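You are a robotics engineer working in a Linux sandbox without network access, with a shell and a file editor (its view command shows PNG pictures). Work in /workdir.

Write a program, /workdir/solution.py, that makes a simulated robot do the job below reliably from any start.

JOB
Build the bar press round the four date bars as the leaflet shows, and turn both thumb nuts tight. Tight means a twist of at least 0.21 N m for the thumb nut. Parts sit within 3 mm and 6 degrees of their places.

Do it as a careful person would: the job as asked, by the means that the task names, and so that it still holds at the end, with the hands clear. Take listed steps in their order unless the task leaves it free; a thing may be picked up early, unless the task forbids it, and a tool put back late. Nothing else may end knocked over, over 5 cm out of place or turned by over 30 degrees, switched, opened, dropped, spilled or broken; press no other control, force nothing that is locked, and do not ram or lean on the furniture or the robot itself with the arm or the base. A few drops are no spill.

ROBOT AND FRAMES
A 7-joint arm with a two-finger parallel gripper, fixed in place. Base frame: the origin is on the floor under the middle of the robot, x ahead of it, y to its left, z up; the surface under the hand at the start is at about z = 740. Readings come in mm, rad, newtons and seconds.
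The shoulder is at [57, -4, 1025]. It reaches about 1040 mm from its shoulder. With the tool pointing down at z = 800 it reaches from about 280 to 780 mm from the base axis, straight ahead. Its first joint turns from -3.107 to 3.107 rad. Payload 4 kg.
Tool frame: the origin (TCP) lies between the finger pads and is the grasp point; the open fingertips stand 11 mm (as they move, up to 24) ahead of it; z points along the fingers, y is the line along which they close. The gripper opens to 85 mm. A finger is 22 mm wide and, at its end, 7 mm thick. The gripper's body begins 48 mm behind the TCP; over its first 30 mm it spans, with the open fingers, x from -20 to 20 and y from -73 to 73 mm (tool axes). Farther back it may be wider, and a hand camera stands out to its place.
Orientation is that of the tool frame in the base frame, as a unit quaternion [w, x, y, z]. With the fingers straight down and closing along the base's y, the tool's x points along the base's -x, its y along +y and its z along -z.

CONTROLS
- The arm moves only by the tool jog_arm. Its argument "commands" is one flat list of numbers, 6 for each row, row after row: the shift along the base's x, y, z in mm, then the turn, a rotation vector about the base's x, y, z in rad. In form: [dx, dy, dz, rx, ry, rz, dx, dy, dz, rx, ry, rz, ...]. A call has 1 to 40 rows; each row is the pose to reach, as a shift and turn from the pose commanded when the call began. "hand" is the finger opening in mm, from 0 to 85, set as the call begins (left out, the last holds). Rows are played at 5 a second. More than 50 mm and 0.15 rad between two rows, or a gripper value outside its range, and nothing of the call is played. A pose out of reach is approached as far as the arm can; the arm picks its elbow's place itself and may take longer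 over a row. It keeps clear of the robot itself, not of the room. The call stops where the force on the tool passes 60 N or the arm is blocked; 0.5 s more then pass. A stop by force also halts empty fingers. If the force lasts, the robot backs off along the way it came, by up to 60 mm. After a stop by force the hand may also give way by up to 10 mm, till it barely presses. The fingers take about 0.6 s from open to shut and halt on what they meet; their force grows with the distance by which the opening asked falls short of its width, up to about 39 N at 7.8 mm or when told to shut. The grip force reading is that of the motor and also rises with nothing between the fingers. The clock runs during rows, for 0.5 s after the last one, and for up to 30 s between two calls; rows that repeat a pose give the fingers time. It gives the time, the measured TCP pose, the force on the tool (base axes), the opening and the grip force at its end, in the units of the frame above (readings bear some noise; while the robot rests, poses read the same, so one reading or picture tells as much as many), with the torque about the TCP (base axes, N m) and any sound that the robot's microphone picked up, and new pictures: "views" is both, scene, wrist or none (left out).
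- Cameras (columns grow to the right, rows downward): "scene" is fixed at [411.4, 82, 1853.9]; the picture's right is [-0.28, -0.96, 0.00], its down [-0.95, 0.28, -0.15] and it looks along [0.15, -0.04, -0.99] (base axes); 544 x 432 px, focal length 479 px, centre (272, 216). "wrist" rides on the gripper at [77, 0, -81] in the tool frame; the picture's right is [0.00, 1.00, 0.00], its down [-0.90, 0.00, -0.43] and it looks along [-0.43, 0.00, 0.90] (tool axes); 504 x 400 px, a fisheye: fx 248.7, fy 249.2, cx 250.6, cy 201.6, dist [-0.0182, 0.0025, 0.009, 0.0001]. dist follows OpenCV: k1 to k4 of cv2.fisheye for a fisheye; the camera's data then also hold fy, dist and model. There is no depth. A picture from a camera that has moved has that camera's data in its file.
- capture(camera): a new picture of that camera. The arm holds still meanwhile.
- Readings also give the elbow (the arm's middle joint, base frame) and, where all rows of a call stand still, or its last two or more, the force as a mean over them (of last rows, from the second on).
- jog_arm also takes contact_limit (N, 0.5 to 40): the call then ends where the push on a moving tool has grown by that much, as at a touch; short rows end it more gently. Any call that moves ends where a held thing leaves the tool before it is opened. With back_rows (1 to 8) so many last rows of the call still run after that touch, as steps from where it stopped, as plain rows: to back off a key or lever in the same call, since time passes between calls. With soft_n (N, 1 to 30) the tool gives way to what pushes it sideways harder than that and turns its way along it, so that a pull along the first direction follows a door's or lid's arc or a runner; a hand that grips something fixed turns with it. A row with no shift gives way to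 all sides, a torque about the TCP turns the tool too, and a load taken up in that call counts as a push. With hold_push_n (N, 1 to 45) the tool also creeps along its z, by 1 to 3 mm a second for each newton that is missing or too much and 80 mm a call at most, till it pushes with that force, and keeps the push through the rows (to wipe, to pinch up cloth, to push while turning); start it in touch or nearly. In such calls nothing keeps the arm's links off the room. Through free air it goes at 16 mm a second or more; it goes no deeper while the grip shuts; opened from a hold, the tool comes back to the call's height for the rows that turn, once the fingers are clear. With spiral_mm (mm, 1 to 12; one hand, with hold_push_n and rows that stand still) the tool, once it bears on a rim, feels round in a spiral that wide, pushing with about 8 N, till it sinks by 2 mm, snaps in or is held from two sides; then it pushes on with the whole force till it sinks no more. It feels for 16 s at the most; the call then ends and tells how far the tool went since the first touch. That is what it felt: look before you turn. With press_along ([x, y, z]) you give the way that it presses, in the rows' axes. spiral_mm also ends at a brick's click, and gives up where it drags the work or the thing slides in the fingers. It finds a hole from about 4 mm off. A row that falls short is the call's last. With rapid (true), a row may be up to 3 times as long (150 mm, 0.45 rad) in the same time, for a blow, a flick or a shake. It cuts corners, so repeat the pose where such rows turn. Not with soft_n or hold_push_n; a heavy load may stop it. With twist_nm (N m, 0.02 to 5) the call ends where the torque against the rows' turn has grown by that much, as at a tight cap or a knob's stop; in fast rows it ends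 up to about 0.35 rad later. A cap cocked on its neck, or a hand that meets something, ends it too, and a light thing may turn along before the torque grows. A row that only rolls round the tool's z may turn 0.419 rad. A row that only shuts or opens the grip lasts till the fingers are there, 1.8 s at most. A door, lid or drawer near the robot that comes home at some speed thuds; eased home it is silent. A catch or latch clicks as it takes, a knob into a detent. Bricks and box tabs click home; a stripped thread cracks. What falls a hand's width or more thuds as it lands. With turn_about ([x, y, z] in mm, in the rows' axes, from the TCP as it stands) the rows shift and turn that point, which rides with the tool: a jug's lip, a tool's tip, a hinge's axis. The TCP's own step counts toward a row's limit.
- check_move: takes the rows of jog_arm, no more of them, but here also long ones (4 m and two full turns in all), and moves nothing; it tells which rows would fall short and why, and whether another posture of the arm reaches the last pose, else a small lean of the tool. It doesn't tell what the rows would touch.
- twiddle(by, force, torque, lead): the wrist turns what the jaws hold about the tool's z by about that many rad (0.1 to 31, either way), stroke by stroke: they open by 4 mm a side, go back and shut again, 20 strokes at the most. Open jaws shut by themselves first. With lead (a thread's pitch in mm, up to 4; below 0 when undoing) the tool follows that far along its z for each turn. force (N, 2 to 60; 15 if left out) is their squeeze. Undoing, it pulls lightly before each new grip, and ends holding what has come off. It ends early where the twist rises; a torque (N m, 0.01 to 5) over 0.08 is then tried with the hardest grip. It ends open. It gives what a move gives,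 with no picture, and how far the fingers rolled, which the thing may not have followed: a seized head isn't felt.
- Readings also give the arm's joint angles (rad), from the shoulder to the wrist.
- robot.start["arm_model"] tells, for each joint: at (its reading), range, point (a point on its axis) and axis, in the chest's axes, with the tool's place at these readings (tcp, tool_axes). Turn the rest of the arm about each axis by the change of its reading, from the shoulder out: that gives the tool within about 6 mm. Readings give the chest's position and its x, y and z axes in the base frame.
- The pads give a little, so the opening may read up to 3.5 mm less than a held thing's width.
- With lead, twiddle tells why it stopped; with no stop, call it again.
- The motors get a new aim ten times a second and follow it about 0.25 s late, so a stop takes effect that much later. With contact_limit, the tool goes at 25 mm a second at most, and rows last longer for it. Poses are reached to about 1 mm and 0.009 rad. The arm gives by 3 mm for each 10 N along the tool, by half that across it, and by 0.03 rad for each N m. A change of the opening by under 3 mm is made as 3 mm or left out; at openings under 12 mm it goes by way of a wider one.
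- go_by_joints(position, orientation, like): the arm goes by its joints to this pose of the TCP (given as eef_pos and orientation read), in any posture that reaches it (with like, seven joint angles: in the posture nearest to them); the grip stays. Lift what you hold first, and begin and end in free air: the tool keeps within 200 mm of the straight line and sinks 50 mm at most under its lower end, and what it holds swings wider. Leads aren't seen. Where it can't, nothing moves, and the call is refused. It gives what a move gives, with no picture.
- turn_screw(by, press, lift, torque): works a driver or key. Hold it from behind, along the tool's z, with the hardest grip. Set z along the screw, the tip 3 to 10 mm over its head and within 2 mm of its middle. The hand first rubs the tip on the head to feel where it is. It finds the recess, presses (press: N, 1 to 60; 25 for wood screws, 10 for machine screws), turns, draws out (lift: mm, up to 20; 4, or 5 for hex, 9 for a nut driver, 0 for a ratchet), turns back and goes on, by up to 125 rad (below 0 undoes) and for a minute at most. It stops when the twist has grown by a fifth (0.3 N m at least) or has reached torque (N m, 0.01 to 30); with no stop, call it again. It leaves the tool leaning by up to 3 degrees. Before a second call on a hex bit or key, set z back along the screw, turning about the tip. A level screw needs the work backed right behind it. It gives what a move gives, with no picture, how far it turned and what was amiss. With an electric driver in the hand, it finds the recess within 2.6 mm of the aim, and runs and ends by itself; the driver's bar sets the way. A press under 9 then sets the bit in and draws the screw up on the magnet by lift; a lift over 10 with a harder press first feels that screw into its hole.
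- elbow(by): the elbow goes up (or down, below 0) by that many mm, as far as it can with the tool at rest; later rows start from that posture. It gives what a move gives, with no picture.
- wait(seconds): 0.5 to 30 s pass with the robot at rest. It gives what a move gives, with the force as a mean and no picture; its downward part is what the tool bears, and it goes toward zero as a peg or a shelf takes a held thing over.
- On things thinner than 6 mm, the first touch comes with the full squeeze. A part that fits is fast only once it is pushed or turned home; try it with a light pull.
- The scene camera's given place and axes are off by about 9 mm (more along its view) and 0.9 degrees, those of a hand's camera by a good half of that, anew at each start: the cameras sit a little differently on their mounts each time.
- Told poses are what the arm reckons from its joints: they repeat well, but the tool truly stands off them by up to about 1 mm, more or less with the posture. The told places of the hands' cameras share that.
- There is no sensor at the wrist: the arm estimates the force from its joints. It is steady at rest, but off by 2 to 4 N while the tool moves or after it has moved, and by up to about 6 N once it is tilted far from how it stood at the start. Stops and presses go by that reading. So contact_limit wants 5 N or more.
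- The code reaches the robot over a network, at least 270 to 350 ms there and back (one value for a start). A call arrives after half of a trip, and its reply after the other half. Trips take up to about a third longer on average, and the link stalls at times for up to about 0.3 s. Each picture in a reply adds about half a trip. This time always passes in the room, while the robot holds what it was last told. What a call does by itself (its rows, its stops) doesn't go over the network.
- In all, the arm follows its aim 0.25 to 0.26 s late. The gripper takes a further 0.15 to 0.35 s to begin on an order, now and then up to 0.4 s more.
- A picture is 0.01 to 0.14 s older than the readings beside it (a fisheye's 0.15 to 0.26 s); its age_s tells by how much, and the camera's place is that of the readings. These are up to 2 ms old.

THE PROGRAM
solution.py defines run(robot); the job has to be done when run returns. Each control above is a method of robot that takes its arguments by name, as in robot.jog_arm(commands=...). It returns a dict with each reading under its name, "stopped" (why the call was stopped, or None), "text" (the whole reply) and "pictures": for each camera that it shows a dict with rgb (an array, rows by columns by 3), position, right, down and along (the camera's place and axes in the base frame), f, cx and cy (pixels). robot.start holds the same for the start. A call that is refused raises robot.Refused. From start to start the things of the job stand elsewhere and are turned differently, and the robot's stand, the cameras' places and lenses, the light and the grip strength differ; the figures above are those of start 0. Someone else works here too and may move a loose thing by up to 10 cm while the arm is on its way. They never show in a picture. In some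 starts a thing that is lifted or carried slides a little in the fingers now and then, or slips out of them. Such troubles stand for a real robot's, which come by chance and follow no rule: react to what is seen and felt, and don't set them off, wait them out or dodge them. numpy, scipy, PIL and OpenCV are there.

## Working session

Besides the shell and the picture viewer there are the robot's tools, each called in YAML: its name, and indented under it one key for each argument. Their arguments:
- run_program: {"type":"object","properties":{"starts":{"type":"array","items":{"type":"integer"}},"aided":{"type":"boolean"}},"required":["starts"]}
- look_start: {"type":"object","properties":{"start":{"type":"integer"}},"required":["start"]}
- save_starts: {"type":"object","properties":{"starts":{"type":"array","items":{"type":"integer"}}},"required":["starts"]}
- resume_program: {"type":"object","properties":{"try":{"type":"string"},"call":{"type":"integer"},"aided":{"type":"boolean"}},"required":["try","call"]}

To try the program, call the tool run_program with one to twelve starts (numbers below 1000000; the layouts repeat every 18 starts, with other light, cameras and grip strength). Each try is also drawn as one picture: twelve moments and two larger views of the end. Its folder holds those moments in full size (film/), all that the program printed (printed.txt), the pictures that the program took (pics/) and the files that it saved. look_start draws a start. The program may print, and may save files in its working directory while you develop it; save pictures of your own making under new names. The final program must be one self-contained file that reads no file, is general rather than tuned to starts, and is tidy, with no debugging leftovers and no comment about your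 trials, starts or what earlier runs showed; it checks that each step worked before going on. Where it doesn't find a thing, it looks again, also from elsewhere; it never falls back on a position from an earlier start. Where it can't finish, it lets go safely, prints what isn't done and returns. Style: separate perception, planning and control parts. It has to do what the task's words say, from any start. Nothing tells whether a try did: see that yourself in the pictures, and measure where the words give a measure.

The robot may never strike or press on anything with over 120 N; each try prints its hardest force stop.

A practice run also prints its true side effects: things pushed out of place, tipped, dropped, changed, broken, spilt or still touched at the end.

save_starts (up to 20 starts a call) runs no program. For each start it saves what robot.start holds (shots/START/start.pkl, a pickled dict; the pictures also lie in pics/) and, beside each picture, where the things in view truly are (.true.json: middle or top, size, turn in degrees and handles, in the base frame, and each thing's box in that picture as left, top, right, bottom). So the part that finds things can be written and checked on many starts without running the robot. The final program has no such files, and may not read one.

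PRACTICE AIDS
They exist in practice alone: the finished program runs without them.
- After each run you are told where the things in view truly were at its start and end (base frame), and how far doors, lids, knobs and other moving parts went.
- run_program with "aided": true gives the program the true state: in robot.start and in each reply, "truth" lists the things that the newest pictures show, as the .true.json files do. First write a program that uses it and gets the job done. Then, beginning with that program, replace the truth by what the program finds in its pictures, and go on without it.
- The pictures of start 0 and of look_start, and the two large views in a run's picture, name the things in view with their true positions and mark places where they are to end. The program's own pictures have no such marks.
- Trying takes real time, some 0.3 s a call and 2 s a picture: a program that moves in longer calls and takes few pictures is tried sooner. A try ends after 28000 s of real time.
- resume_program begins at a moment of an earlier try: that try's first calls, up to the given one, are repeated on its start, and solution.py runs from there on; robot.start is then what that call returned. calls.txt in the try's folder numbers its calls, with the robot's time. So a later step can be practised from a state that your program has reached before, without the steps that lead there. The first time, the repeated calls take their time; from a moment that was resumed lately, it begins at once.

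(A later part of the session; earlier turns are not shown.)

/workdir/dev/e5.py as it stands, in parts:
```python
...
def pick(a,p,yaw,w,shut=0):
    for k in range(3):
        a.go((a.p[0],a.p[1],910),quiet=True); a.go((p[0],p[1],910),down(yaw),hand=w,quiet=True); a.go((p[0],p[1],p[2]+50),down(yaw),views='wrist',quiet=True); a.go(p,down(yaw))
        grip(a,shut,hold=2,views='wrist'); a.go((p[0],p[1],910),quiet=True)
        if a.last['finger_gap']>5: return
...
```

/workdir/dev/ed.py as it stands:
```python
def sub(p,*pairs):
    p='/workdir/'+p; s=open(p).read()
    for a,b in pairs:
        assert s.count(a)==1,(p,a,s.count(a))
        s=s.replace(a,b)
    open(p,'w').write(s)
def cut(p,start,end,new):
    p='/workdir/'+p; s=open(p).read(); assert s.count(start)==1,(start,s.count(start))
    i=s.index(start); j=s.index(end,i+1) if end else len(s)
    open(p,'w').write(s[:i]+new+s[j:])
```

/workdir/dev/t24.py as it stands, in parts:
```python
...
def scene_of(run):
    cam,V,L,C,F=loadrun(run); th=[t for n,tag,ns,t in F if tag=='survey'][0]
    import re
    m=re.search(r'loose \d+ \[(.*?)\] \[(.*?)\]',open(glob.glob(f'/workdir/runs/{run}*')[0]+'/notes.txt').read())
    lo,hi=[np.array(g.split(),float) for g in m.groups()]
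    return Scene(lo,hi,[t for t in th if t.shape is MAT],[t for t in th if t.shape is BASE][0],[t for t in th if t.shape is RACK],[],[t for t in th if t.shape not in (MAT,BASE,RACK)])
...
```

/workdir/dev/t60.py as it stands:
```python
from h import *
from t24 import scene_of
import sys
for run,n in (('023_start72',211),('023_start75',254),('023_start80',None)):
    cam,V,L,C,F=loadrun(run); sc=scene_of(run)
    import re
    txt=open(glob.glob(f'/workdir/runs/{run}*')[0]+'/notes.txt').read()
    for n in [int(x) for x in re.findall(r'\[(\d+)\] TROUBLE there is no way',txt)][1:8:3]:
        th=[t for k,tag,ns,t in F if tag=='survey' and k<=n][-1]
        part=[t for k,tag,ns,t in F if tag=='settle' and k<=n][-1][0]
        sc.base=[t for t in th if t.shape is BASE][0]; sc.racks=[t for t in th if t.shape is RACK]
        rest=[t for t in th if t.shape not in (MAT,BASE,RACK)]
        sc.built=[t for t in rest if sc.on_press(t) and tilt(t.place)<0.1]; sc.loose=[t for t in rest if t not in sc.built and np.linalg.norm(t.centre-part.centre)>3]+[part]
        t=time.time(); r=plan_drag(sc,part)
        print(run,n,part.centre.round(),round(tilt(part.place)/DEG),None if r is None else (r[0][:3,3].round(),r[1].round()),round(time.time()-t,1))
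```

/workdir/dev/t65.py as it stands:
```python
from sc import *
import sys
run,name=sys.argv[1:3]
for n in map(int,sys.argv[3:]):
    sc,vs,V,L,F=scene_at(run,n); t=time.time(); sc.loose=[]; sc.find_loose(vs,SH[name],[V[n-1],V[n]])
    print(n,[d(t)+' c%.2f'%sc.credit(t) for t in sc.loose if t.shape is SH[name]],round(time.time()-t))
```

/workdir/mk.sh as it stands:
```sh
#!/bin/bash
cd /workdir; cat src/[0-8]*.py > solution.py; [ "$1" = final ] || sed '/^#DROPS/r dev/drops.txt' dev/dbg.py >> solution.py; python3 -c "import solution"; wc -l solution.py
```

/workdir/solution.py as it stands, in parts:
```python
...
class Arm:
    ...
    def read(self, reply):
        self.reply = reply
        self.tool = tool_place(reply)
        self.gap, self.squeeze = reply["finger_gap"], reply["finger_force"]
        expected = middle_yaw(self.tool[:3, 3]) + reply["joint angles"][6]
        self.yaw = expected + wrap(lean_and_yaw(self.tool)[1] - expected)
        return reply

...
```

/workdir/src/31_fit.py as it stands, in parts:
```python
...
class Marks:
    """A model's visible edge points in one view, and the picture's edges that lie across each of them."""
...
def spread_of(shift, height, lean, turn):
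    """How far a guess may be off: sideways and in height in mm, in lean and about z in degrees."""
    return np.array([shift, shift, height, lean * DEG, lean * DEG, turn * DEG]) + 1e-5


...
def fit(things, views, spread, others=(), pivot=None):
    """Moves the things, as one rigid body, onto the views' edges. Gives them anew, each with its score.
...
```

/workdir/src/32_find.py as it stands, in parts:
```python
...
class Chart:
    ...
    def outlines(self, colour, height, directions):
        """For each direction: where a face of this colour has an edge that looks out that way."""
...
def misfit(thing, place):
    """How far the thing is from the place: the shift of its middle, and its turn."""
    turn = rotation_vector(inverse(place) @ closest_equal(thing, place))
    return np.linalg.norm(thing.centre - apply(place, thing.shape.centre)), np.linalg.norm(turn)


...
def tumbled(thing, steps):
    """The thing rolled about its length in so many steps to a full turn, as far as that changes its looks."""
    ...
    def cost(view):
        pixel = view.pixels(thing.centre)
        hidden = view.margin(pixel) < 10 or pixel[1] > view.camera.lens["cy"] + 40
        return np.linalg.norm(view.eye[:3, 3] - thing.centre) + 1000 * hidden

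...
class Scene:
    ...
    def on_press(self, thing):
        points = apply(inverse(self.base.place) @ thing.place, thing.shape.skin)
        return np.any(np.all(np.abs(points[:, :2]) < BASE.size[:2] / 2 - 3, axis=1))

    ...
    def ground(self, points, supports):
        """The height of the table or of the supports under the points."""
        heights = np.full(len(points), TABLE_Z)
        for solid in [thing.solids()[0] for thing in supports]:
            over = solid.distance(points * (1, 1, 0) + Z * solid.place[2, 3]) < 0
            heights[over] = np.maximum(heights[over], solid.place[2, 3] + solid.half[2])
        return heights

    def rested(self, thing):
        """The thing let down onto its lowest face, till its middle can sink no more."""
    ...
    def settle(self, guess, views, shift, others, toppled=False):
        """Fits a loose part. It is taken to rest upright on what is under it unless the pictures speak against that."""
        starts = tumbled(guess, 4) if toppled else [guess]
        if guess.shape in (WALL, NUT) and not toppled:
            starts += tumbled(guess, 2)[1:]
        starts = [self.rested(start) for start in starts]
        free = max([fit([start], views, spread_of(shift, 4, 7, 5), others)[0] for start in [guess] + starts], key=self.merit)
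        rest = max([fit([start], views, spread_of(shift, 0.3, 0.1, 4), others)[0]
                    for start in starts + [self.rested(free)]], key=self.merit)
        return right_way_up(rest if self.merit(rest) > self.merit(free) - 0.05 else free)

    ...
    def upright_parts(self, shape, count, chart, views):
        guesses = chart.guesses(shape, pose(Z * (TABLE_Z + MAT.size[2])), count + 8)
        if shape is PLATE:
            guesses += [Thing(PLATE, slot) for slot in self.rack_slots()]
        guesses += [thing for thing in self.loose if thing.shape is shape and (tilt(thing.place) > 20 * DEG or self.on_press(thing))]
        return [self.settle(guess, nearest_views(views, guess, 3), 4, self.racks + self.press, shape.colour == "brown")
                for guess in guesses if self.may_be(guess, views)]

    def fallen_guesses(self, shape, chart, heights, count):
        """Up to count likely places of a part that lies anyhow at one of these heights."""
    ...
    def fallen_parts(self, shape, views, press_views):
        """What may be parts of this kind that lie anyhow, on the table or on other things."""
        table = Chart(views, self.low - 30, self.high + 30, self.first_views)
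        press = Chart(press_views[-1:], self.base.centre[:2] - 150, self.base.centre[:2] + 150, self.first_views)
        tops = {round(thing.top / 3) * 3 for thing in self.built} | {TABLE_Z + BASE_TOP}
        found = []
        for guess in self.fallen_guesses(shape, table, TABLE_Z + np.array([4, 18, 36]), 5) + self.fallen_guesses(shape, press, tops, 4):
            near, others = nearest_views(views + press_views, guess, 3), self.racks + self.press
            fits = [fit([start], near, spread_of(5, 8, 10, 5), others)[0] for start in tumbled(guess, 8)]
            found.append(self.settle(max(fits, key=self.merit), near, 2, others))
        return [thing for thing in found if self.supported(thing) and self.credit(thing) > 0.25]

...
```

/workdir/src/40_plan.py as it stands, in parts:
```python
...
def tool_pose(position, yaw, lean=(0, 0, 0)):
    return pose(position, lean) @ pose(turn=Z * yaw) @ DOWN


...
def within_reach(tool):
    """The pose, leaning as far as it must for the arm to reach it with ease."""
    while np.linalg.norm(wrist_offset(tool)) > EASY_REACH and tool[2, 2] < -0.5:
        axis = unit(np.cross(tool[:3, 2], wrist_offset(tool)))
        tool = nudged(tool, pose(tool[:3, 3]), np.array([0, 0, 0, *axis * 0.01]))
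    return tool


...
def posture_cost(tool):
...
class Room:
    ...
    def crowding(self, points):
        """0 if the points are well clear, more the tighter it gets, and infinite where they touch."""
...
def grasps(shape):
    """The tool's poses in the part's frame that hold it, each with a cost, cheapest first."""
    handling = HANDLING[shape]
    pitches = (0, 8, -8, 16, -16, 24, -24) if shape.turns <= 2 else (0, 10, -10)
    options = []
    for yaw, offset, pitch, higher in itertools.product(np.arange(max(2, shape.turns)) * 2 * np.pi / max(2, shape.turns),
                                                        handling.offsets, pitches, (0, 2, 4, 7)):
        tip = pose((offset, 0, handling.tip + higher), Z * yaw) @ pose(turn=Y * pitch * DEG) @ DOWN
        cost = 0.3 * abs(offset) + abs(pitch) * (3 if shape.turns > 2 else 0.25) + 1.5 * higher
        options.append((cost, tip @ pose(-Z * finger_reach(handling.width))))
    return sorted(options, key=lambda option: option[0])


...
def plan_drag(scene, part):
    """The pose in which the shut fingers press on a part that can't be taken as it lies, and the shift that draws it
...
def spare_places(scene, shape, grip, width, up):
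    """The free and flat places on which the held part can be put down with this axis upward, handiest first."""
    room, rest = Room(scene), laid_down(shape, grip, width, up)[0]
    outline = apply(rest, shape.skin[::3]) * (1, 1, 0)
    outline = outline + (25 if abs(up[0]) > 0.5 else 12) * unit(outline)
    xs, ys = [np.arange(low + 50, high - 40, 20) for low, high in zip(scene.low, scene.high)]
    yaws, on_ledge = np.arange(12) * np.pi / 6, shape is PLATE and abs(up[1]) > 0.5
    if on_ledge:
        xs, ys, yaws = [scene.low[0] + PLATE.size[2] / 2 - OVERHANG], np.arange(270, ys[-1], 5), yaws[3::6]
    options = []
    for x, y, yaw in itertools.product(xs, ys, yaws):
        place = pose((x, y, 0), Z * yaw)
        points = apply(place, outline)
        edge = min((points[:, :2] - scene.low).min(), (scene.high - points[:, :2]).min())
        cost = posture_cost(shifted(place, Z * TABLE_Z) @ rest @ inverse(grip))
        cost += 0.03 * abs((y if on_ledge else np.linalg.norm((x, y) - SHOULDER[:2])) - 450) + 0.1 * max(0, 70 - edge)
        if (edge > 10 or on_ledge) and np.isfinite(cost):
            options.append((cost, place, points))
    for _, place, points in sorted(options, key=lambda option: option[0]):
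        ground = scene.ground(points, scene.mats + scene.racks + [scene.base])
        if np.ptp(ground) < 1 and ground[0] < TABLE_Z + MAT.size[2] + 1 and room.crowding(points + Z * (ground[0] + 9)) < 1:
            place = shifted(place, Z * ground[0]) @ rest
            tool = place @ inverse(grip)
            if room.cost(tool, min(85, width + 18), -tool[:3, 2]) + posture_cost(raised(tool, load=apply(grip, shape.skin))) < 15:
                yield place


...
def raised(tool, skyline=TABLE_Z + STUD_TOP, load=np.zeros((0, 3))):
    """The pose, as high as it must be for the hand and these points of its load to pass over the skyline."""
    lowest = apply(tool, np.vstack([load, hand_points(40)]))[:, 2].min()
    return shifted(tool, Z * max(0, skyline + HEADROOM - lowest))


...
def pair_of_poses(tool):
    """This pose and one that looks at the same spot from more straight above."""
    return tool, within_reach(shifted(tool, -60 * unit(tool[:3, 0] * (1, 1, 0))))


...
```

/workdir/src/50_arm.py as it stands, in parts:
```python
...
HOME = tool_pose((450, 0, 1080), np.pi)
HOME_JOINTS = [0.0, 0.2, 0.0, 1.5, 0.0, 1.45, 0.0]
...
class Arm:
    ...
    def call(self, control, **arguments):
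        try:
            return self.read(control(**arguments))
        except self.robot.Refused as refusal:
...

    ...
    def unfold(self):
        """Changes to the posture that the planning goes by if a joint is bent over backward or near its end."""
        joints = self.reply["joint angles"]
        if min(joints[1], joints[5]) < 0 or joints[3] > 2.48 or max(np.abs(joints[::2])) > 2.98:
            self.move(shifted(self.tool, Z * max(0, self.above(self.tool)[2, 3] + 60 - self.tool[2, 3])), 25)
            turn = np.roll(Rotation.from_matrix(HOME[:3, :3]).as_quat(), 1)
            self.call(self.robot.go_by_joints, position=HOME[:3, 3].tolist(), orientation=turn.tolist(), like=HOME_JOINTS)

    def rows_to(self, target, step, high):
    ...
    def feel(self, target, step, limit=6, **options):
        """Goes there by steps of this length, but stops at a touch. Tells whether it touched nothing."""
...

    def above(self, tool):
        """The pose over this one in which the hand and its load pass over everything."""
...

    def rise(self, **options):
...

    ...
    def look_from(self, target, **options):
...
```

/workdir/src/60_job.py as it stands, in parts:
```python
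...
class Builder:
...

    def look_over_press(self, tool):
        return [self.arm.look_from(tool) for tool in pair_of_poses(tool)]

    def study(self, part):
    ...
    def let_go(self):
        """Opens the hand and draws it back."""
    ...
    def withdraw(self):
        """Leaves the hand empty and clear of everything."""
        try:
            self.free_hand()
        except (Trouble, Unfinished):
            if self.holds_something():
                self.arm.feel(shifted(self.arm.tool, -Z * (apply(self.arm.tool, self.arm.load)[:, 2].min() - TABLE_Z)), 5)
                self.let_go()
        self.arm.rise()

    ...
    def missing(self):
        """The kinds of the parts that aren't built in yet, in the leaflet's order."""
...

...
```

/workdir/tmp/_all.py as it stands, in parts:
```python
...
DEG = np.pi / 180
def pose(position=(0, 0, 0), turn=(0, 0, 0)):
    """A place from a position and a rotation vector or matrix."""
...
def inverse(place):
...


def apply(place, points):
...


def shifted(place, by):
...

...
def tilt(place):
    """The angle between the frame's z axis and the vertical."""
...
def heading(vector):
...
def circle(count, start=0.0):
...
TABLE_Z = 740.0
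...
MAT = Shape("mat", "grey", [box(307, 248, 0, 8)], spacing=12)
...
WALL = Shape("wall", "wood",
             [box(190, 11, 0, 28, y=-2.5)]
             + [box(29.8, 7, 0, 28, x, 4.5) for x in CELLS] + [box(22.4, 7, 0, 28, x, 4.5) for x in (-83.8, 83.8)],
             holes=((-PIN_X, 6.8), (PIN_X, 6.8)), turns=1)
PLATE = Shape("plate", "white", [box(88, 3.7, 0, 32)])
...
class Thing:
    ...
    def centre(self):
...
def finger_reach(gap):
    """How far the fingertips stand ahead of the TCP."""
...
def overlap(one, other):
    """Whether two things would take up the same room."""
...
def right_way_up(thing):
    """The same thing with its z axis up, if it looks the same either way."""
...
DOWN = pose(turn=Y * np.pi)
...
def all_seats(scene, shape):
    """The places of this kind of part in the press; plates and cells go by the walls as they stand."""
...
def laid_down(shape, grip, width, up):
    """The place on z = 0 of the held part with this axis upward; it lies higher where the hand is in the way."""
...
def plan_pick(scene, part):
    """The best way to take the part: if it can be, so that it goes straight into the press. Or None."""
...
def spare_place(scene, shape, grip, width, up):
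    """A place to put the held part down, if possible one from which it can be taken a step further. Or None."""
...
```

```bash
cd /workdir; sed -i 's/TABLE_Z + np.array(\[4, 18, 36\]), 5)/TABLE_Z + np.array([4, 18, 36]), 6)/' src/32_find.py; ./mk.sh final; python3 -m pyflakes solution.py 2>&1 | head; awk 'length>120{print FILENAME": "FNR": "$0}' src/*.py; python3 - <<'EOF'
import ast,re
s=open('/workdir/solution.py').read(); t=ast.parse(s)
names=[n.name for n in ast.walk(t) if isinstance(n,(ast.FunctionDef,ast.ClassDef))]+[x.id for n in t.body if isinstance(n,ast.Assign) for tt in n.targets for x in ast.walk(tt) if isinstance(x,ast.Name)]
print([n for n in set(names) if len(re.findall(r'\b'+n+r'\b',s))<2])
EOF
cat src/0*.py src/10_geometry.py src/30_camera.py
```

```text
2090 solution.py
python3.13: No module named pyflakes
src/31_fit.py: 80:     return Marks(edges.points, slopes, np.abs(swell), offsets, strengths, np.abs(edges.along @ thing.place[:3, 0]) < 0.7)
src/32_find.py: 50:             maps = [np.maximum(new - old, 0.2 * new) for new, old in zip(maps, self.earlier.outlines(colour, height, directions))]
src/32_find.py: 311:         free = max([fit([start], views, spread_of(shift, 4, 7, 5), others)[0] for start in [guess] + starts], key=self.merit)
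src/32_find.py: 317:         """Fits a loose part to near views. A bar's edges tell little of its lean, so that is taken from its speckles."""
src/32_find.py: 336:         guesses += [thing for thing in self.loose if thing.shape is shape and (tilt(thing.place) > 20 * DEG or self.on_press(thing))]
src/32_find.py: 357:         for guess in self.fallen_guesses(shape, table, TABLE_Z + np.array([4, 18, 36]), 6) + self.fallen_guesses(shape, press, tops, 4):
src/32_find.py: 372:         if not self.first_views or any(old.shape is thing.shape and max(misfit(thing, old.place) / np.array([5, 0.2])) < 1
src/32_find.py: 384:         found = [thing for shape, count in missing.items() if count for thing in self.upright_parts(shape, count, chart, views)]
src/40_plan.py: 208:     for yaw, offset, pitch, higher in itertools.product(np.arange(max(2, shape.turns)) * 2 * np.pi / max(2, shape.turns),
src/40_plan.py: 290:     """The ways to pinch a part however it lies: each with a cost, the width, and the tool's pose in the part's frame."""
src/40_plan.py: 361:     tools = [within_reach(tool_pose((*part.centre[:2], top + finger_reach(0)), yaw)) for yaw in np.arange(12) * np.pi / 6]
src/40_plan.py: 397:         if np.ptp(ground) < 1 and ground[0] < TABLE_Z + MAT.size[2] + 1 and room.crowding(points + Z * (ground[0] + 9)) < 1:
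src/40_plan.py: 400:             if room.cost(tool, min(85, width + 18), -tool[:3, 2]) + posture_cost(raised(tool, load=apply(grip, shape.skin))) < 15:
src/50_arm.py: 47:             self.call(self.robot.go_by_joints, position=HOME[:3, 3].tolist(), orientation=turn.tolist(), like=HOME_JOINTS)
src/50_arm.py: 58:         count = int(np.clip(np.ceil(max(np.linalg.norm(way[:3]) / step, (np.linalg.norm(way[3:6]) + abs(way[6])) / 0.13)), 1, 37))
src/60_job.py: 227:                 self.arm.feel(shifted(self.arm.tool, -Z * (apply(self.arm.tool, self.arm.load)[:, 2].min() - TABLE_Z)), 5)
src/60_job.py: 392:             views = [arm.look_from(tool, hand=42) for tool in pair_of_poses(arm.above(tool_pose(nut.centre, yaw)))[::-1]]
['__post_init__', '__getitem__']
"""Builds the bar press round four date bars and turns both thumb nuts tight.

The file has five parts: geometry, models of the things, perception (hand camera only), planning and
control. Lengths are in mm and angles in rad. A "place" is a 4x4 matrix from a thing's frame to the
robot's base frame.
"""
import functools
import itertools
from dataclasses import dataclass, field, replace

import cv2
import numpy as np
from scipy import ndimage
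from scipy.optimize import linprog, minimize
from scipy.spatial.transform import Rotation

# ======================================================================================================
# Geometry
# ======================================================================================================

X, Y, Z = np.eye(3)
DEG = np.pi / 180


def pose(position=(0, 0, 0), turn=(0, 0, 0)):
    """A place from a position and a rotation vector or matrix."""
    turn = np.asarray(turn, float)
    place = np.eye(4)
    place[:3, :3] = turn if turn.ndim == 2 else cv2.Rodrigues(turn)[0]
    place[:3, 3] = position
    return place


def inverse(place):
    return pose(-place[:3, :3].T @ place[:3, 3], place[:3, :3].T)


def apply(place, points):
    return np.asarray(points, float) @ place[:3, :3].T + place[:3, 3]


def shifted(place, by):
    return pose(by) @ place


def nudged(place, pivot, step):
    """The place after a shift step[:3] and a turn step[3:], both given in the pivot's frame."""
    return pivot @ pose(step[:3], step[3:6]) @ inverse(pivot) @ place


def rotation_vector(place):
    return Rotation.from_matrix(place[:3, :3]).as_rotvec()


def distance_between(one, other):
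    """How far two poses of the tool differ: in mm, with their turn taken at a hand's length."""
    return np.linalg.norm(one[:3, 3] - other[:3, 3]) + 80 * np.linalg.norm(rotation_vector(inverse(one) @ other))


def tilt(place):
    """The angle between the frame's z axis and the vertical."""
    return np.arccos(np.clip(place[2, 2], -1, 1))


def heading(vector):
    return np.arctan2(vector[1], vector[0])


def wrap(angle):
    return (angle + np.pi) % (2 * np.pi) - np.pi


def unit(vectors):
    return vectors / (np.linalg.norm(vectors, axis=-1, keepdims=True) + 1e-12)


def turn_between(a, b):
    """The rotation vector that takes the unit vector a to b by the shortest way."""
    axis = np.cross(a, b)
    return unit(axis) * np.arctan2(np.linalg.norm(axis), a @ b)


def ramp(value, zero, one):
    return np.clip((value - zero) / (one - zero), 0, 1)


@dataclass
class Solid:
    """A box, or a cylinder along z, round the origin of its place."""
    place: np.ndarray
    half: np.ndarray
    round: bool = False

    def moved(self, place, grow=0.0):
        return Solid(place @ self.place, self.half + grow, self.round)

    def distance(self, points):
        """The points' distances from the surface, below zero inside."""
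        local = np.abs((points - self.place[:3, 3]) @ self.place[:3, :3])
        if self.round:
            beyond = np.stack([np.hypot(local[:, 0], local[:, 1]) - self.half[0], local[:, 2] - self.half[2]], 1)
        else:
            beyond = local - self.half
        return np.linalg.norm(np.maximum(beyond, 0), axis=1) + np.minimum(beyond.max(1), 0)

    def hides(self, eye, points):
        """Which of the points it hides from the eye."""
        start = (eye - self.place[:3, 3]) @ self.place[:3, :3]
        rays = (points - eye) @ self.place[:3, :3] + 1e-9
        low, high = (-self.half - start) / rays, (self.half - start) / rays
        enter, leave = np.minimum(low, high).max(1), np.maximum(low, high).min(1)
        if self.round:
            square = (rays[:, :2] ** 2).sum(1)
            nearest = -(rays[:, :2] @ start[:2]) / square
            chord = np.sqrt(np.maximum(nearest ** 2 - (start[:2] @ start[:2] - self.half[0] ** 2) / square, 0))
            enter, leave = np.maximum(enter, nearest - chord), np.minimum(leave, nearest + chord)
        return np.maximum(enter, 0) < np.minimum(leave, 1)

    def surface(self, spacing):
        """Points that cover its surface."""
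        counts = np.ceil(2 * self.half / spacing).astype(int) + 1
        grid = np.stack(np.meshgrid(*[np.linspace(-1, 1, n) for n in counts]), -1).reshape(-1, 3)
        grid = grid[np.abs(grid).max(1) > 0.999]
        if self.round:
            grid[:, :2] = unit(grid[:, :2]) * np.abs(grid[:, :2]).max(1, keepdims=True)
        return apply(self.place, grid * self.half)


def box(length, width, bottom, top, x=0.0, y=0.0):
    return Solid(pose((x, y, (bottom + top) / 2)), np.array([length, width, top - bottom]) / 2)


def post(diameter, bottom, top, x=0.0, y=0.0):
    return Solid(pose((x, y, (bottom + top) / 2)), np.array([diameter, diameter, top - bottom]) / 2, True)


# ======================================================================================================
# Perception: the hand camera
# ======================================================================================================

def tones(light):
    """Log brightness, red against green and green against blue, from linear RGB."""
    red, green, blue = np.moveaxis(np.log(255 * np.maximum(light, 0) ** (1 / 2.2) + 8), -1, 0)
    return np.stack([(red + green + blue) / 3, red - green, green - blue], -1)


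def likeness(colour, tone):
    """How much these tones, taken relative to the table's wood, look like the colour: 0 to 1."""
    bright = tone[..., 0]
    warm = 1 + 1.55 * tone[..., 1] + 2.05 * tone[..., 2]  # 0 for grey, 1 for wood
    red = 0.8 * tone[..., 1] - 0.6 * tone[..., 2]
    if colour == "grey":
        return ramp(warm, 0.7, 0.4) * ramp(bright, -1.0, -0.6)
    if colour == "white":
        return ramp(warm, 0.75, 0.45) * ramp(bright, -0.8, 0.25)
    if colour == "black":
        return ramp(warm, 0.7, 0.4) * ramp(bright, -0.3, -0.7)
    if colour == "brass":
        return ramp(red, -0.05, -0.13)
    if colour == "brown":
        return ramp(red, 0.025, 0.055) * ramp(warm, 0.25, 0.5) * ramp(bright, 0.15, -0.1)
    return ramp(warm, 0.4, 0.65) * ramp(np.abs(red), 0.065, 0.035)


def edge_strength(step):
    """How clear an edge with this step in tone is: 0 to 1."""
    square = (step ** 2) @ np.array([1.0, 2.5, 2.5], np.float32)
    return square / (square + 0.08 ** 2)


def picture_axes(picture):
    return Rotation.from_matrix(np.column_stack([picture[k] for k in ("right", "down", "along")])).as_matrix()


def tool_place(reply):
    return pose(reply["eef_pos"], Rotation.from_quat(np.roll(reply["orientation"], -1)).as_matrix())


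class Camera:
    """The hand camera: its lens, its place on the tool, and the tone in which it shows the table."""

    def __init__(self, start):
        self.lens = start["pictures"]["wrist"]
        self.told_mount = inverse(tool_place(start)) @ pose(self.lens["position"], picture_axes(self.lens))
        self.mount = self.told_mount
        self.wood = None

    def balance(self, views):
        """Takes the table's tone from views that mostly show the table."""
        tone = np.vstack([view.sample for view in views])
        warmth = tone[:, 1] + tone[:, 2]
        warm = tone[warmth > np.percentile(warmth, 98) - 0.2]
        self.wood = np.median(warm, axis=0)

    def pixels(self, points):
        """The pixels of points in the camera's frame."""
        radius = np.hypot(points[..., 0], points[..., 1]) + 1e-9
        angle = np.arctan2(radius, points[..., 2])
        scale = angle * np.polyval([*self.lens["dist"][::-1], 1], angle ** 2) / radius
        return np.stack([self.lens["f"] * scale * points[..., 0] + self.lens["cx"],
                         self.lens["fy"] * scale * points[..., 1] + self.lens["cy"]], -1)


class View:
    """One picture, with the place of the tool that took it."""

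    def __init__(self, camera, reply):
        picture = reply["pictures"]["wrist"]
        self.camera = camera
        self.tool = pose(reply["eef_pos"], picture_axes(picture) @ camera.told_mount[:3, :3].T)
        self.hand = [solid.moved(self.tool, 1.0) for solid in gripper(reply["finger_gap"])]
        self.light = cv2.GaussianBlur((picture["rgb"].astype(np.float32) / 255) ** 2.2, (0, 0), 0.5)
        self.sample = tones(self.light[20:220:4, 80:-80:4]).reshape(-1, 3)

    @property
    def eye(self):
        return self.tool @ self.camera.mount

    def wood(self):
        """The table's tone, as bright as it is in this picture."""
        wood = self.camera.wood
        table = np.abs(self.sample[:, 1:] - wood[1:]).max(1) < 0.04
        bright = np.percentile(self.sample[table, 0], 60) if table.sum() > 200 else wood[0]
        return np.array([bright, wood[1], wood[2]], np.float32)

    def pixels(self, points):
        return self.camera.pixels(apply(inverse(self.eye), points))

    def margin(self, pixels):
        """How far the pixels lie inside the picture and its lens's circle."""
        half = np.array(self.light.shape[1::-1]) / 2
        off = np.abs(pixels - half)
        return np.minimum((half - off).min(-1), 1.03 * half[0] - np.linalg.norm(off, axis=-1))

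    def at(self, pixels):
        pixels = pixels.astype(np.float32)
        return cv2.remap(self.light, pixels[..., 0], pixels[..., 1], cv2.INTER_LINEAR, borderMode=cv2.BORDER_REPLICATE)

cat: 'src/0*.py': No such file or directory
```

```bash
cd /workdir/dev; cat > e94.py <<'EOF'
from ed import *
sub('src/31_fit.py',('''    return Marks(edges.points, slopes, np.abs(swell), offsets, strengths, np.abs(edges.along @ thing.place[:3, 0]) < 0.7)
''','''    crosswise = np.abs(edges.along @ thing.place[:3, 0]) < 0.7
    return Marks(edges.points, slopes, np.abs(swell), offsets, strengths, crosswise)
'''))
sub('src/32_find.py',('''            maps = [np.maximum(new - old, 0.2 * new) for new, old in zip(maps, self.earlier.outlines(colour, height, directions))]
''','''            earlier = self.earlier.outlines(colour, height, directions)
            maps = [np.maximum(new - old, 0.2 * new) for new, old in zip(maps, earlier)]
'''),('''        starts = tumbled(guess, 4) if toppled else [guess]
''','''        def best_of(starts, spread):
            return max((fit([start], views, spread, others)[0] for start in starts), key=self.merit)

        starts = tumbled(guess, 4) if toppled else [guess]
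'''),('''        free = max([fit([start], views, spread_of(shift, 4, 7, 5), others)[0] for start in [guess] + starts], key=self.merit)
        rest = max([fit([start], views, spread_of(shift, 0.3, 0.1, 4), others)[0]
                    for start in starts + [self.rested(free)]], key=self.merit)
''','''        free = best_of([guess] + starts, spread_of(shift, 4, 7, 5))
        rest = best_of(starts + [self.rested(free)], spread_of(shift, 0.3, 0.1, 4))
'''),('''A bar's edges tell little of its lean, so that is taken from its speckles."""''','''A bar's lean is taken from its speckles, as its edges tell little."""'''),
('''        guesses += [thing for thing in self.loose if thing.shape is shape and (tilt(thing.place) > 20 * DEG or self.on_press(thing))]
''','''        guesses += [thing for thing in self.loose
                    if thing.shape is shape and (tilt(thing.place) > 20 * DEG or self.on_press(thing))]
'''),('''        found = []
        for guess in self.fallen_guesses(shape, table, TABLE_Z + np.array([4, 18, 36]), 6) + self.fallen_guesses(shape, press, tops, 4):
''','''        guesses = self.fallen_guesses(shape, table, TABLE_Z + np.array([4, 18, 36]), 6)
        found = []
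        for guess in guesses + self.fallen_guesses(shape, press, tops, 4):
'''),('''        if not self.first_views or any(old.shape is thing.shape and max(misfit(thing, old.place) / np.array([5, 0.2])) < 1
                                       for old in self.first_loose):
''','''        misfits = [misfit(thing, old.place) for old in self.first_loose if old.shape is thing.shape]
        if not self.first_views or any(shift < 5 and turn < 0.2 for shift, turn in misfits):
'''),('''        found = [thing for shape, count in missing.items() if count for thing in self.upright_parts(shape, count, chart, views)]
''','''        found = [thing for shape, count in missing.items() if count
                 for thing in self.upright_parts(shape, count, chart, views)]
'''))
sub('src/40_plan.py',('''    options = []
    for yaw, offset, pitch, higher in itertools.product(np.arange(max(2, shape.turns)) * 2 * np.pi / max(2, shape.turns),
                                                        handling.offsets, pitches, (0, 2, 4, 7)):
''','''    yaws = np.linspace(0, 2 * np.pi, max(2, shape.turns), endpoint=False)
    options = []
    for yaw, offset, pitch, higher in itertools.product(yaws, handling.offsets, pitches, (0, 2, 4, 7)):
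'''),('''"""The ways to pinch a part however it lies: each with a cost, the width, and the tool's pose in the part's frame."""''','''"""The ways to pinch a part however it lies: each with a cost, the width and the tool's pose in its frame."""'''),
('''    tools = [within_reach(tool_pose((*part.centre[:2], top + finger_reach(0)), yaw)) for yaw in np.arange(12) * np.pi / 6]
''','''    spot = (*part.centre[:2], top + finger_reach(0))
    tools = [within_reach(tool_pose(spot, heading(way))) for way in circle(12)]
'''),('''        if np.ptp(ground) < 1 and ground[0] < TABLE_Z + MAT.size[2] + 1 and room.crowding(points + Z * (ground[0] + 9)) < 1:
''','''        flat = np.ptp(ground) < 1 and ground[0] < TABLE_Z + MAT.size[2] + 1
        if flat and room.crowding(points + Z * (ground[0] + 9)) < 1:
'''),('''            if room.cost(tool, min(85, width + 18), -tool[:3, 2]) + posture_cost(raised(tool, load=apply(grip, shape.skin))) < 15:
''','''            above = raised(tool, load=apply(grip, shape.skin))
            if room.cost(tool, min(85, width + 18), -tool[:3, 2]) + posture_cost(above) < 15:
'''))
sub('src/50_arm.py',('''            turn = np.roll(Rotation.from_matrix(HOME[:3, :3]).as_quat(), 1)
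            self.call(self.robot.go_by_joints, position=HOME[:3, 3].tolist(), orientation=turn.tolist(), like=HOME_JOINTS)
''','''            position, turn = HOME[:3, 3].tolist(), np.roll(Rotation.from_matrix(HOME[:3, :3]).as_quat(), 1).tolist()
            self.call(self.robot.go_by_joints, position=position, orientation=turn, like=HOME_JOINTS)
'''),('''        count = int(np.clip(np.ceil(max(np.linalg.norm(way[:3]) / step, (np.linalg.norm(way[3:6]) + abs(way[6])) / 0.13)), 1, 37))
''','''        turn = np.linalg.norm(way[3:6]) + abs(way[6])
        count = int(np.clip(np.ceil(max(np.linalg.norm(way[:3]) / step, turn / 0.13)), 1, 37))
'''))
sub('src/60_job.py',('''        """Leaves the hand empty and clear of everything."""
''','''        """Leaves the hand empty and clear of everything."""
        arm = self.arm
'''),('''                self.arm.feel(shifted(self.arm.tool, -Z * (apply(self.arm.tool, self.arm.load)[:, 2].min() - TABLE_Z)), 5)
                self.let_go()
        self.arm.rise()
''','''                arm.feel(shifted(arm.tool, -Z * (apply(arm.tool, arm.load)[:, 2].min() - TABLE_Z)), 5)
                self.let_go()
        arm.rise()
'''),('''            views = [arm.look_from(tool, hand=42) for tool in pair_of_poses(arm.above(tool_pose(nut.centre, yaw)))[::-1]]
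''','''            above = arm.above(tool_pose(nut.centre, yaw))
            views = [arm.look_from(tool, hand=42) for tool in reversed(pair_of_poses(above))]
'''),('''    def look_over_press(self, tool):
        return [self.arm.look_from(tool) for tool in pair_of_poses(tool)]
''','''    def look_over_press(self, above):
        return [self.arm.look_from(tool) for tool in pair_of_poses(above)]
'''))
EOF
python3 e94.py; cd ..; ./mk.sh; awk 'length>120{print FILENAME": "FNR}' src/*.py; cd dev; python3 t65.py 025_start114 block 346; python3 t24.py plate,nut!,block 3 | cut -c1-170; python3 t60.py 2>&1 | tail -2
```

```text
2220 solution.py
346 ['block [ 541. -243.  765.] y86 t0 s0.65 c0.63', 'block [493. -52. 752.] y152 t104 s0.65 c0.62', 'block [ 450. -409.  762.] y23 t13 s0.62 c0.62', 'block [532.  16. 800.] y141 t2 s0.57 c0.54'] 32
015_start6 plate [ 589. -397.  747.] NOPLACE
015_start6 nut! [ 553. -350.  756.] | w30 c79 l20>70 n1 [ 565. -233.] 5s | w29 c21 l45>45 n0 [505. -74.] 2s direct
015_start6 block [ 423. -109.  753.] | w78 c31 l35>69 n0 [445. 386.] 3s direct
015_start3 plate [ 632. -180.  750.] | w32 c69 l0>0 n1 [305. 450.] 0s direct
015_start3 nut! [ 564. -174.  756.] | w30 c75 l35>55 n1 [ 469. -188.] 3s | w29 c22 l45>45 n0 [ 470. -188.] 2s direct
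015_start3 block [ 671. -157.  757.] | w34 c78 l39>42 n1 [533. 193.] 7s | w78 c19 l35>69 n0 [410. 392.] 3s direct
015_start7 plate [703. 124. 742.] NOPLACE
015_start7 nut! [ 526. -367.  748.] | w30 c79 l45>45 n1 [ 486. -144.] 3s | w29 c27 l45>45 n0 [ 486. -144.] 2s direct
015_start7 block [ 703. -248.  760.] | w34 c64 l10>2 n1 [ 485. -147.] 3s | w78 c21 l45>59 n0 [ 486. -204.] 3s direct
014_start4 plate [631. 300. 757.] | w32 c71 l10>1 n1 [360. 445.] 0s direct
014_start4 nut! [654. 341. 756.] | w30 c76 l55>35 n1 [ 445. -234.] 3s | w29 c33 l20>70 n0 [465. 246.] 5s direct
014_start4 block [ 681. -105.  753.] | w34 c64 l14>0 n1 [483. 150.] 4s | w78 c20 l35>69 n0 [445. 386.] 4s direct
014_start5 plate [503. 183. 748.] | w32 c70 l11>3 n1 [406. 445.] 1s direct
014_start5 nut! [ 722. -234.  756.] | w30 c76 l45>45 n1 [ 512. -191.] 5s | w29 c23 l55>35 n0 [512. -70.] 3s direct
014_start5 block [482. 212. 761.] | w34 c64 l14>0 n1 [510. -94.] 2s | w78 c33 l35>69 n0 [512. 370.] 4s direct
023_start80 382 [675. 131. 746.] 104 (array([675., 131., 774.]), array([90.,  0.,  0.])) 3.0
023_start80 436 [676. 131. 750.] 108 (array([676., 131., 778.]), array([-30.,   0.,   0.])) 6.7
```

```bash
cd /workdir/dev; cat > t69.py <<'EOF'
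from t24 import *
rng=np.random.default_rng(3)
def case(run,xy,seed):
    sc=scene_of(run); shape=PLATE
    for seat in all_seats(sc,WALL): sc.built.append(Thing(WALL,seat))
    sc.loose=[t for t in sc.loose if t.shape is not WALL]
    part=[t for t in sc.loose if t.shape is shape][0]; sc.loose.remove(part)
    for yaw in np.arange(6)*np.pi/6:
        p=sc.rested(Thing(shape,pose((*xy,760),Z*yaw)@pose(turn=X*np.pi/2)))
        sc.loose.append(p); pick=plan_pick(sc,p); sc.loose.remove(p)
        if not pick: print(run,'none'); continue
        pl=spare_place(sc,shape,pick.grip,pick.handling.width,pick.up)
        g=inverse(pick.grip); rest,drop=laid_down(shape,pick.grip,32,pick.up)
        print(run,round(yaw/DEG),'tilt',round(tilt(p.place)/DEG),'lean',round(tilt(pick.tool@DOWN)/DEG),round(tilt(rest@g@DOWN)/DEG),'drop',round(drop,1),pick.up,apply(g,Z*finger_reach(32)).round(1),None if pl is None else pl[:3,3].round())
    print(sc.low,[ (t.shape.name,t.centre.round()) for t in sc.mats+sc.loose if t.centre[0]<520 and t.centre[1]>200 or t.shape is MAT])
case('015_start6',(589,-397),0); case('015_start7',(703,124),0)
EOF
python3 t69.py
```

```text
015_start6 0 tilt 90 lean 0 0 drop 0.5 [-0.  1. -0.] [30.8 -0.9 16. ] [344. 445. 742.]
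015_start6 30 tilt 96 lean 12 13 drop 1.2 [-0.  1. -0.] [-30.6   1.   16. ] [344. 445. 743.]
015_start6 60 tilt 94 lean 4 6 drop 0.1 [-0.  1. -0.] [-17.5   0.6  16. ] [344. 445. 742.]
015_start6 90 tilt 90 lean 0 7 drop 1.3 [-0.  1.  0.] [-17.6  -0.3  16. ] [376. 445. 743.]
015_start6 120 tilt 86 lean 11 18 drop 2.0 [-0.  1.  0.] [-30.5   1.   16. ] [376. 445. 744.]
015_start6 150 tilt 90 lean 0 0 drop 0.5 [-0.  1.  0.] [ 0.  -0.9 16. ] [376. 445. 742.]
[ 355.  -543.5] [('mat', array([547., 320., 744.])), ('mat', array([ 547., -264.,  744.])), ('bar', array([463., 385., 758.])), ('bar', array([446., 236., 758.])), ('bar', array([446., 292., 758.])), ('bar', array([506., 463., 750.]))]
015_start7 0 tilt 90 lean 0 0 drop 0.5 [-0.  1. -0.] [ 0.  -0.9 16. ] None
015_start7 30 tilt 90 lean 0 0 drop 0.5 [-0.  1. -0.] [-17.6  -0.9  16. ] [378. 490. 742.]
015_start7 60 tilt 90 lean 0 0 drop 0.5 [-0.  1. -0.] [ 0.  -0.9 16. ] None
015_start7 90 tilt 90 lean 0 0 drop 0.5 [-0.  1. -0.] [ 0.  -0.9 16. ] None
015_start7 120 tilt 90 lean 0 0 drop 0.5 [-0.  1.  0.] [ 0.  -0.9 16. ] None
015_start7 150 tilt 90 lean 0 0 drop 0.5 [-0.  1. -0.] [ 0.  -0.9 16. ] None
[ 356.5 -494. ] [('mat', array([ 549., -220.,  744.])), ('mat', array([546., 368., 744.])), ('bar', array([503., 508., 754.])), ('bar', array([442., 342., 758.])), ('bar', array([441., 286., 758.]))]
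```

```bash
cd /workdir/dev; python3 - <<'EOF'
from ed import *
sub('src/40_plan.py',('''    yaws, on_ledge = np.arange(12) * np.pi / 6, shape is PLATE and abs(up[1]) > 0.5
''','''    yaws, on_ledge = np.arange(12) * np.pi / 6, shape is PLATE and abs(up[1]) > 0.5
    opening = min(85, width + (6 if on_ledge else 18))
'''),('room.cost(tool, min(85, width + 18), -tool[:3, 2])','room.cost(tool, opening, -tool[:3, 2])'))
EOF
cd ..; ./mk.sh; cd dev; cat > t69.py <<'EOF'
from t24 import *
import sys,gc
rng=np.random.default_rng(3)
for run in sys.argv[1:]:
    sc=scene_of(run); gc.collect(); shape=PLATE
    for seat in all_seats(sc,WALL): sc.built.append(Thing(WALL,seat))
    sc.loose=[t for t in sc.loose if t.shape is not WALL]
    part=[t for t in sc.loose if t.shape is shape][0]; sc.loose.remove(part); out=[]
    for k in range(6):
        while True:
            p=sc.rested(Thing(shape,pose((*rng.uniform(sc.low+40,sc.high-40),760),Z*rng.uniform(0,7))@pose(turn=X*np.pi/2)))
            if -50<p.centre[1]<520 and not any(overlap(p,o) for o in sc.loose+sc.press+sc.racks): break
        sc.loose.append(p); pick=plan_pick(sc,p); dr=pick is None and plan_drag(sc,p); sc.loose.remove(p)
        if not pick: out.append('drag' if dr else f'NONE{p.centre.round()}'); continue
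        pl=spare_place(sc,shape,pick.grip,pick.handling.width,pick.up)
        if pl is None: out.append(f'NOPLACE{p.centre.round()}'); continue
        q=right_way_up(sc.rested(Thing(shape,pl))); pk=plan_pick(sc,q)
        out.append(f'y{q.centre[1]:.0f}'+('' if pk and pk.up is None else 'BAD'))
    print(run,sc.low[0].round(),*out,flush=True)
EOF
timeout 570 python3 t69.py 024_start1{00,01,02,03,04,05,06,07,08,09,11} 025_start11{5,7} 023_start7{7,9}
```

```text
2221 solution.py
024_start100 451.0 y450 y450 y450 y450 y450 y450
024_start101 399.0 y450 y450 y450 y450 y450 y450
024_start102 349.0 y450 y450 drag y450 y450 y450
024_start103 402.0 y450 y450 y450 y450 y450 y450
024_start104 400.0 y450 y450 y450 y450 y450 y450
024_start105 350.0 y345 y345 y345 y345 NONE[455. -30. 749.] y345
024_start106 449.0 y440 y440 y440 y440 drag y440
024_start107 400.0 drag y450 drag y450 y450 y450
024_start108 450.0 y445 y445 drag drag y445 y445
024_start109 448.0 y450 y450 y450 y450 y450 y450
024_start111 300.0 y450 y450 y450 y450 y450 y450
025_start115 350.0 y450 y450 y490 y450 y450 y450
025_start117 400.0 y450 y450 y450 y450 y450 y450
023_start77 400.0 NONE[488. 377. 750.] y450 y450 y450 y450 y450
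023_start79 350.0 y450 y345 y450 y450 y450 y450
```

```bash
cd /workdir && ./mk.sh && wc -l solution.py && python -c "import ast;ast.parse(open('solution.py').read());print('ok')" && cat dev/drops.txt; ls; cat mk.sh
```

```text
2221 solution.py
2221 solution.py
ok
_A={'plate':3,'wall':1,'stop':'bar'}; _B={'bar':1,'block':2,'beam':1,'spacer':1,'nut':2}; _C={'block':1,'spacer':2,'nut':3}
_MODES={5:_A,8:_A,11:_A,14:_A,4:_B,6:_B,7:_B,9:_B,10:_C,12:_C,13:_C,15:_C}
dev
mk.sh
mont.py
nn.sh
pics
pr.sh
runs
shots
solution.py
src
start0
tmp
#!/bin/bash
cd /workdir; cat src/[0-8]*.py > solution.py; [ "$1" = final ] || sed '/^#DROPS/r dev/drops.txt' dev/dbg.py >> solution.py; python3 -c "import solution"; wc -l solution.py
```

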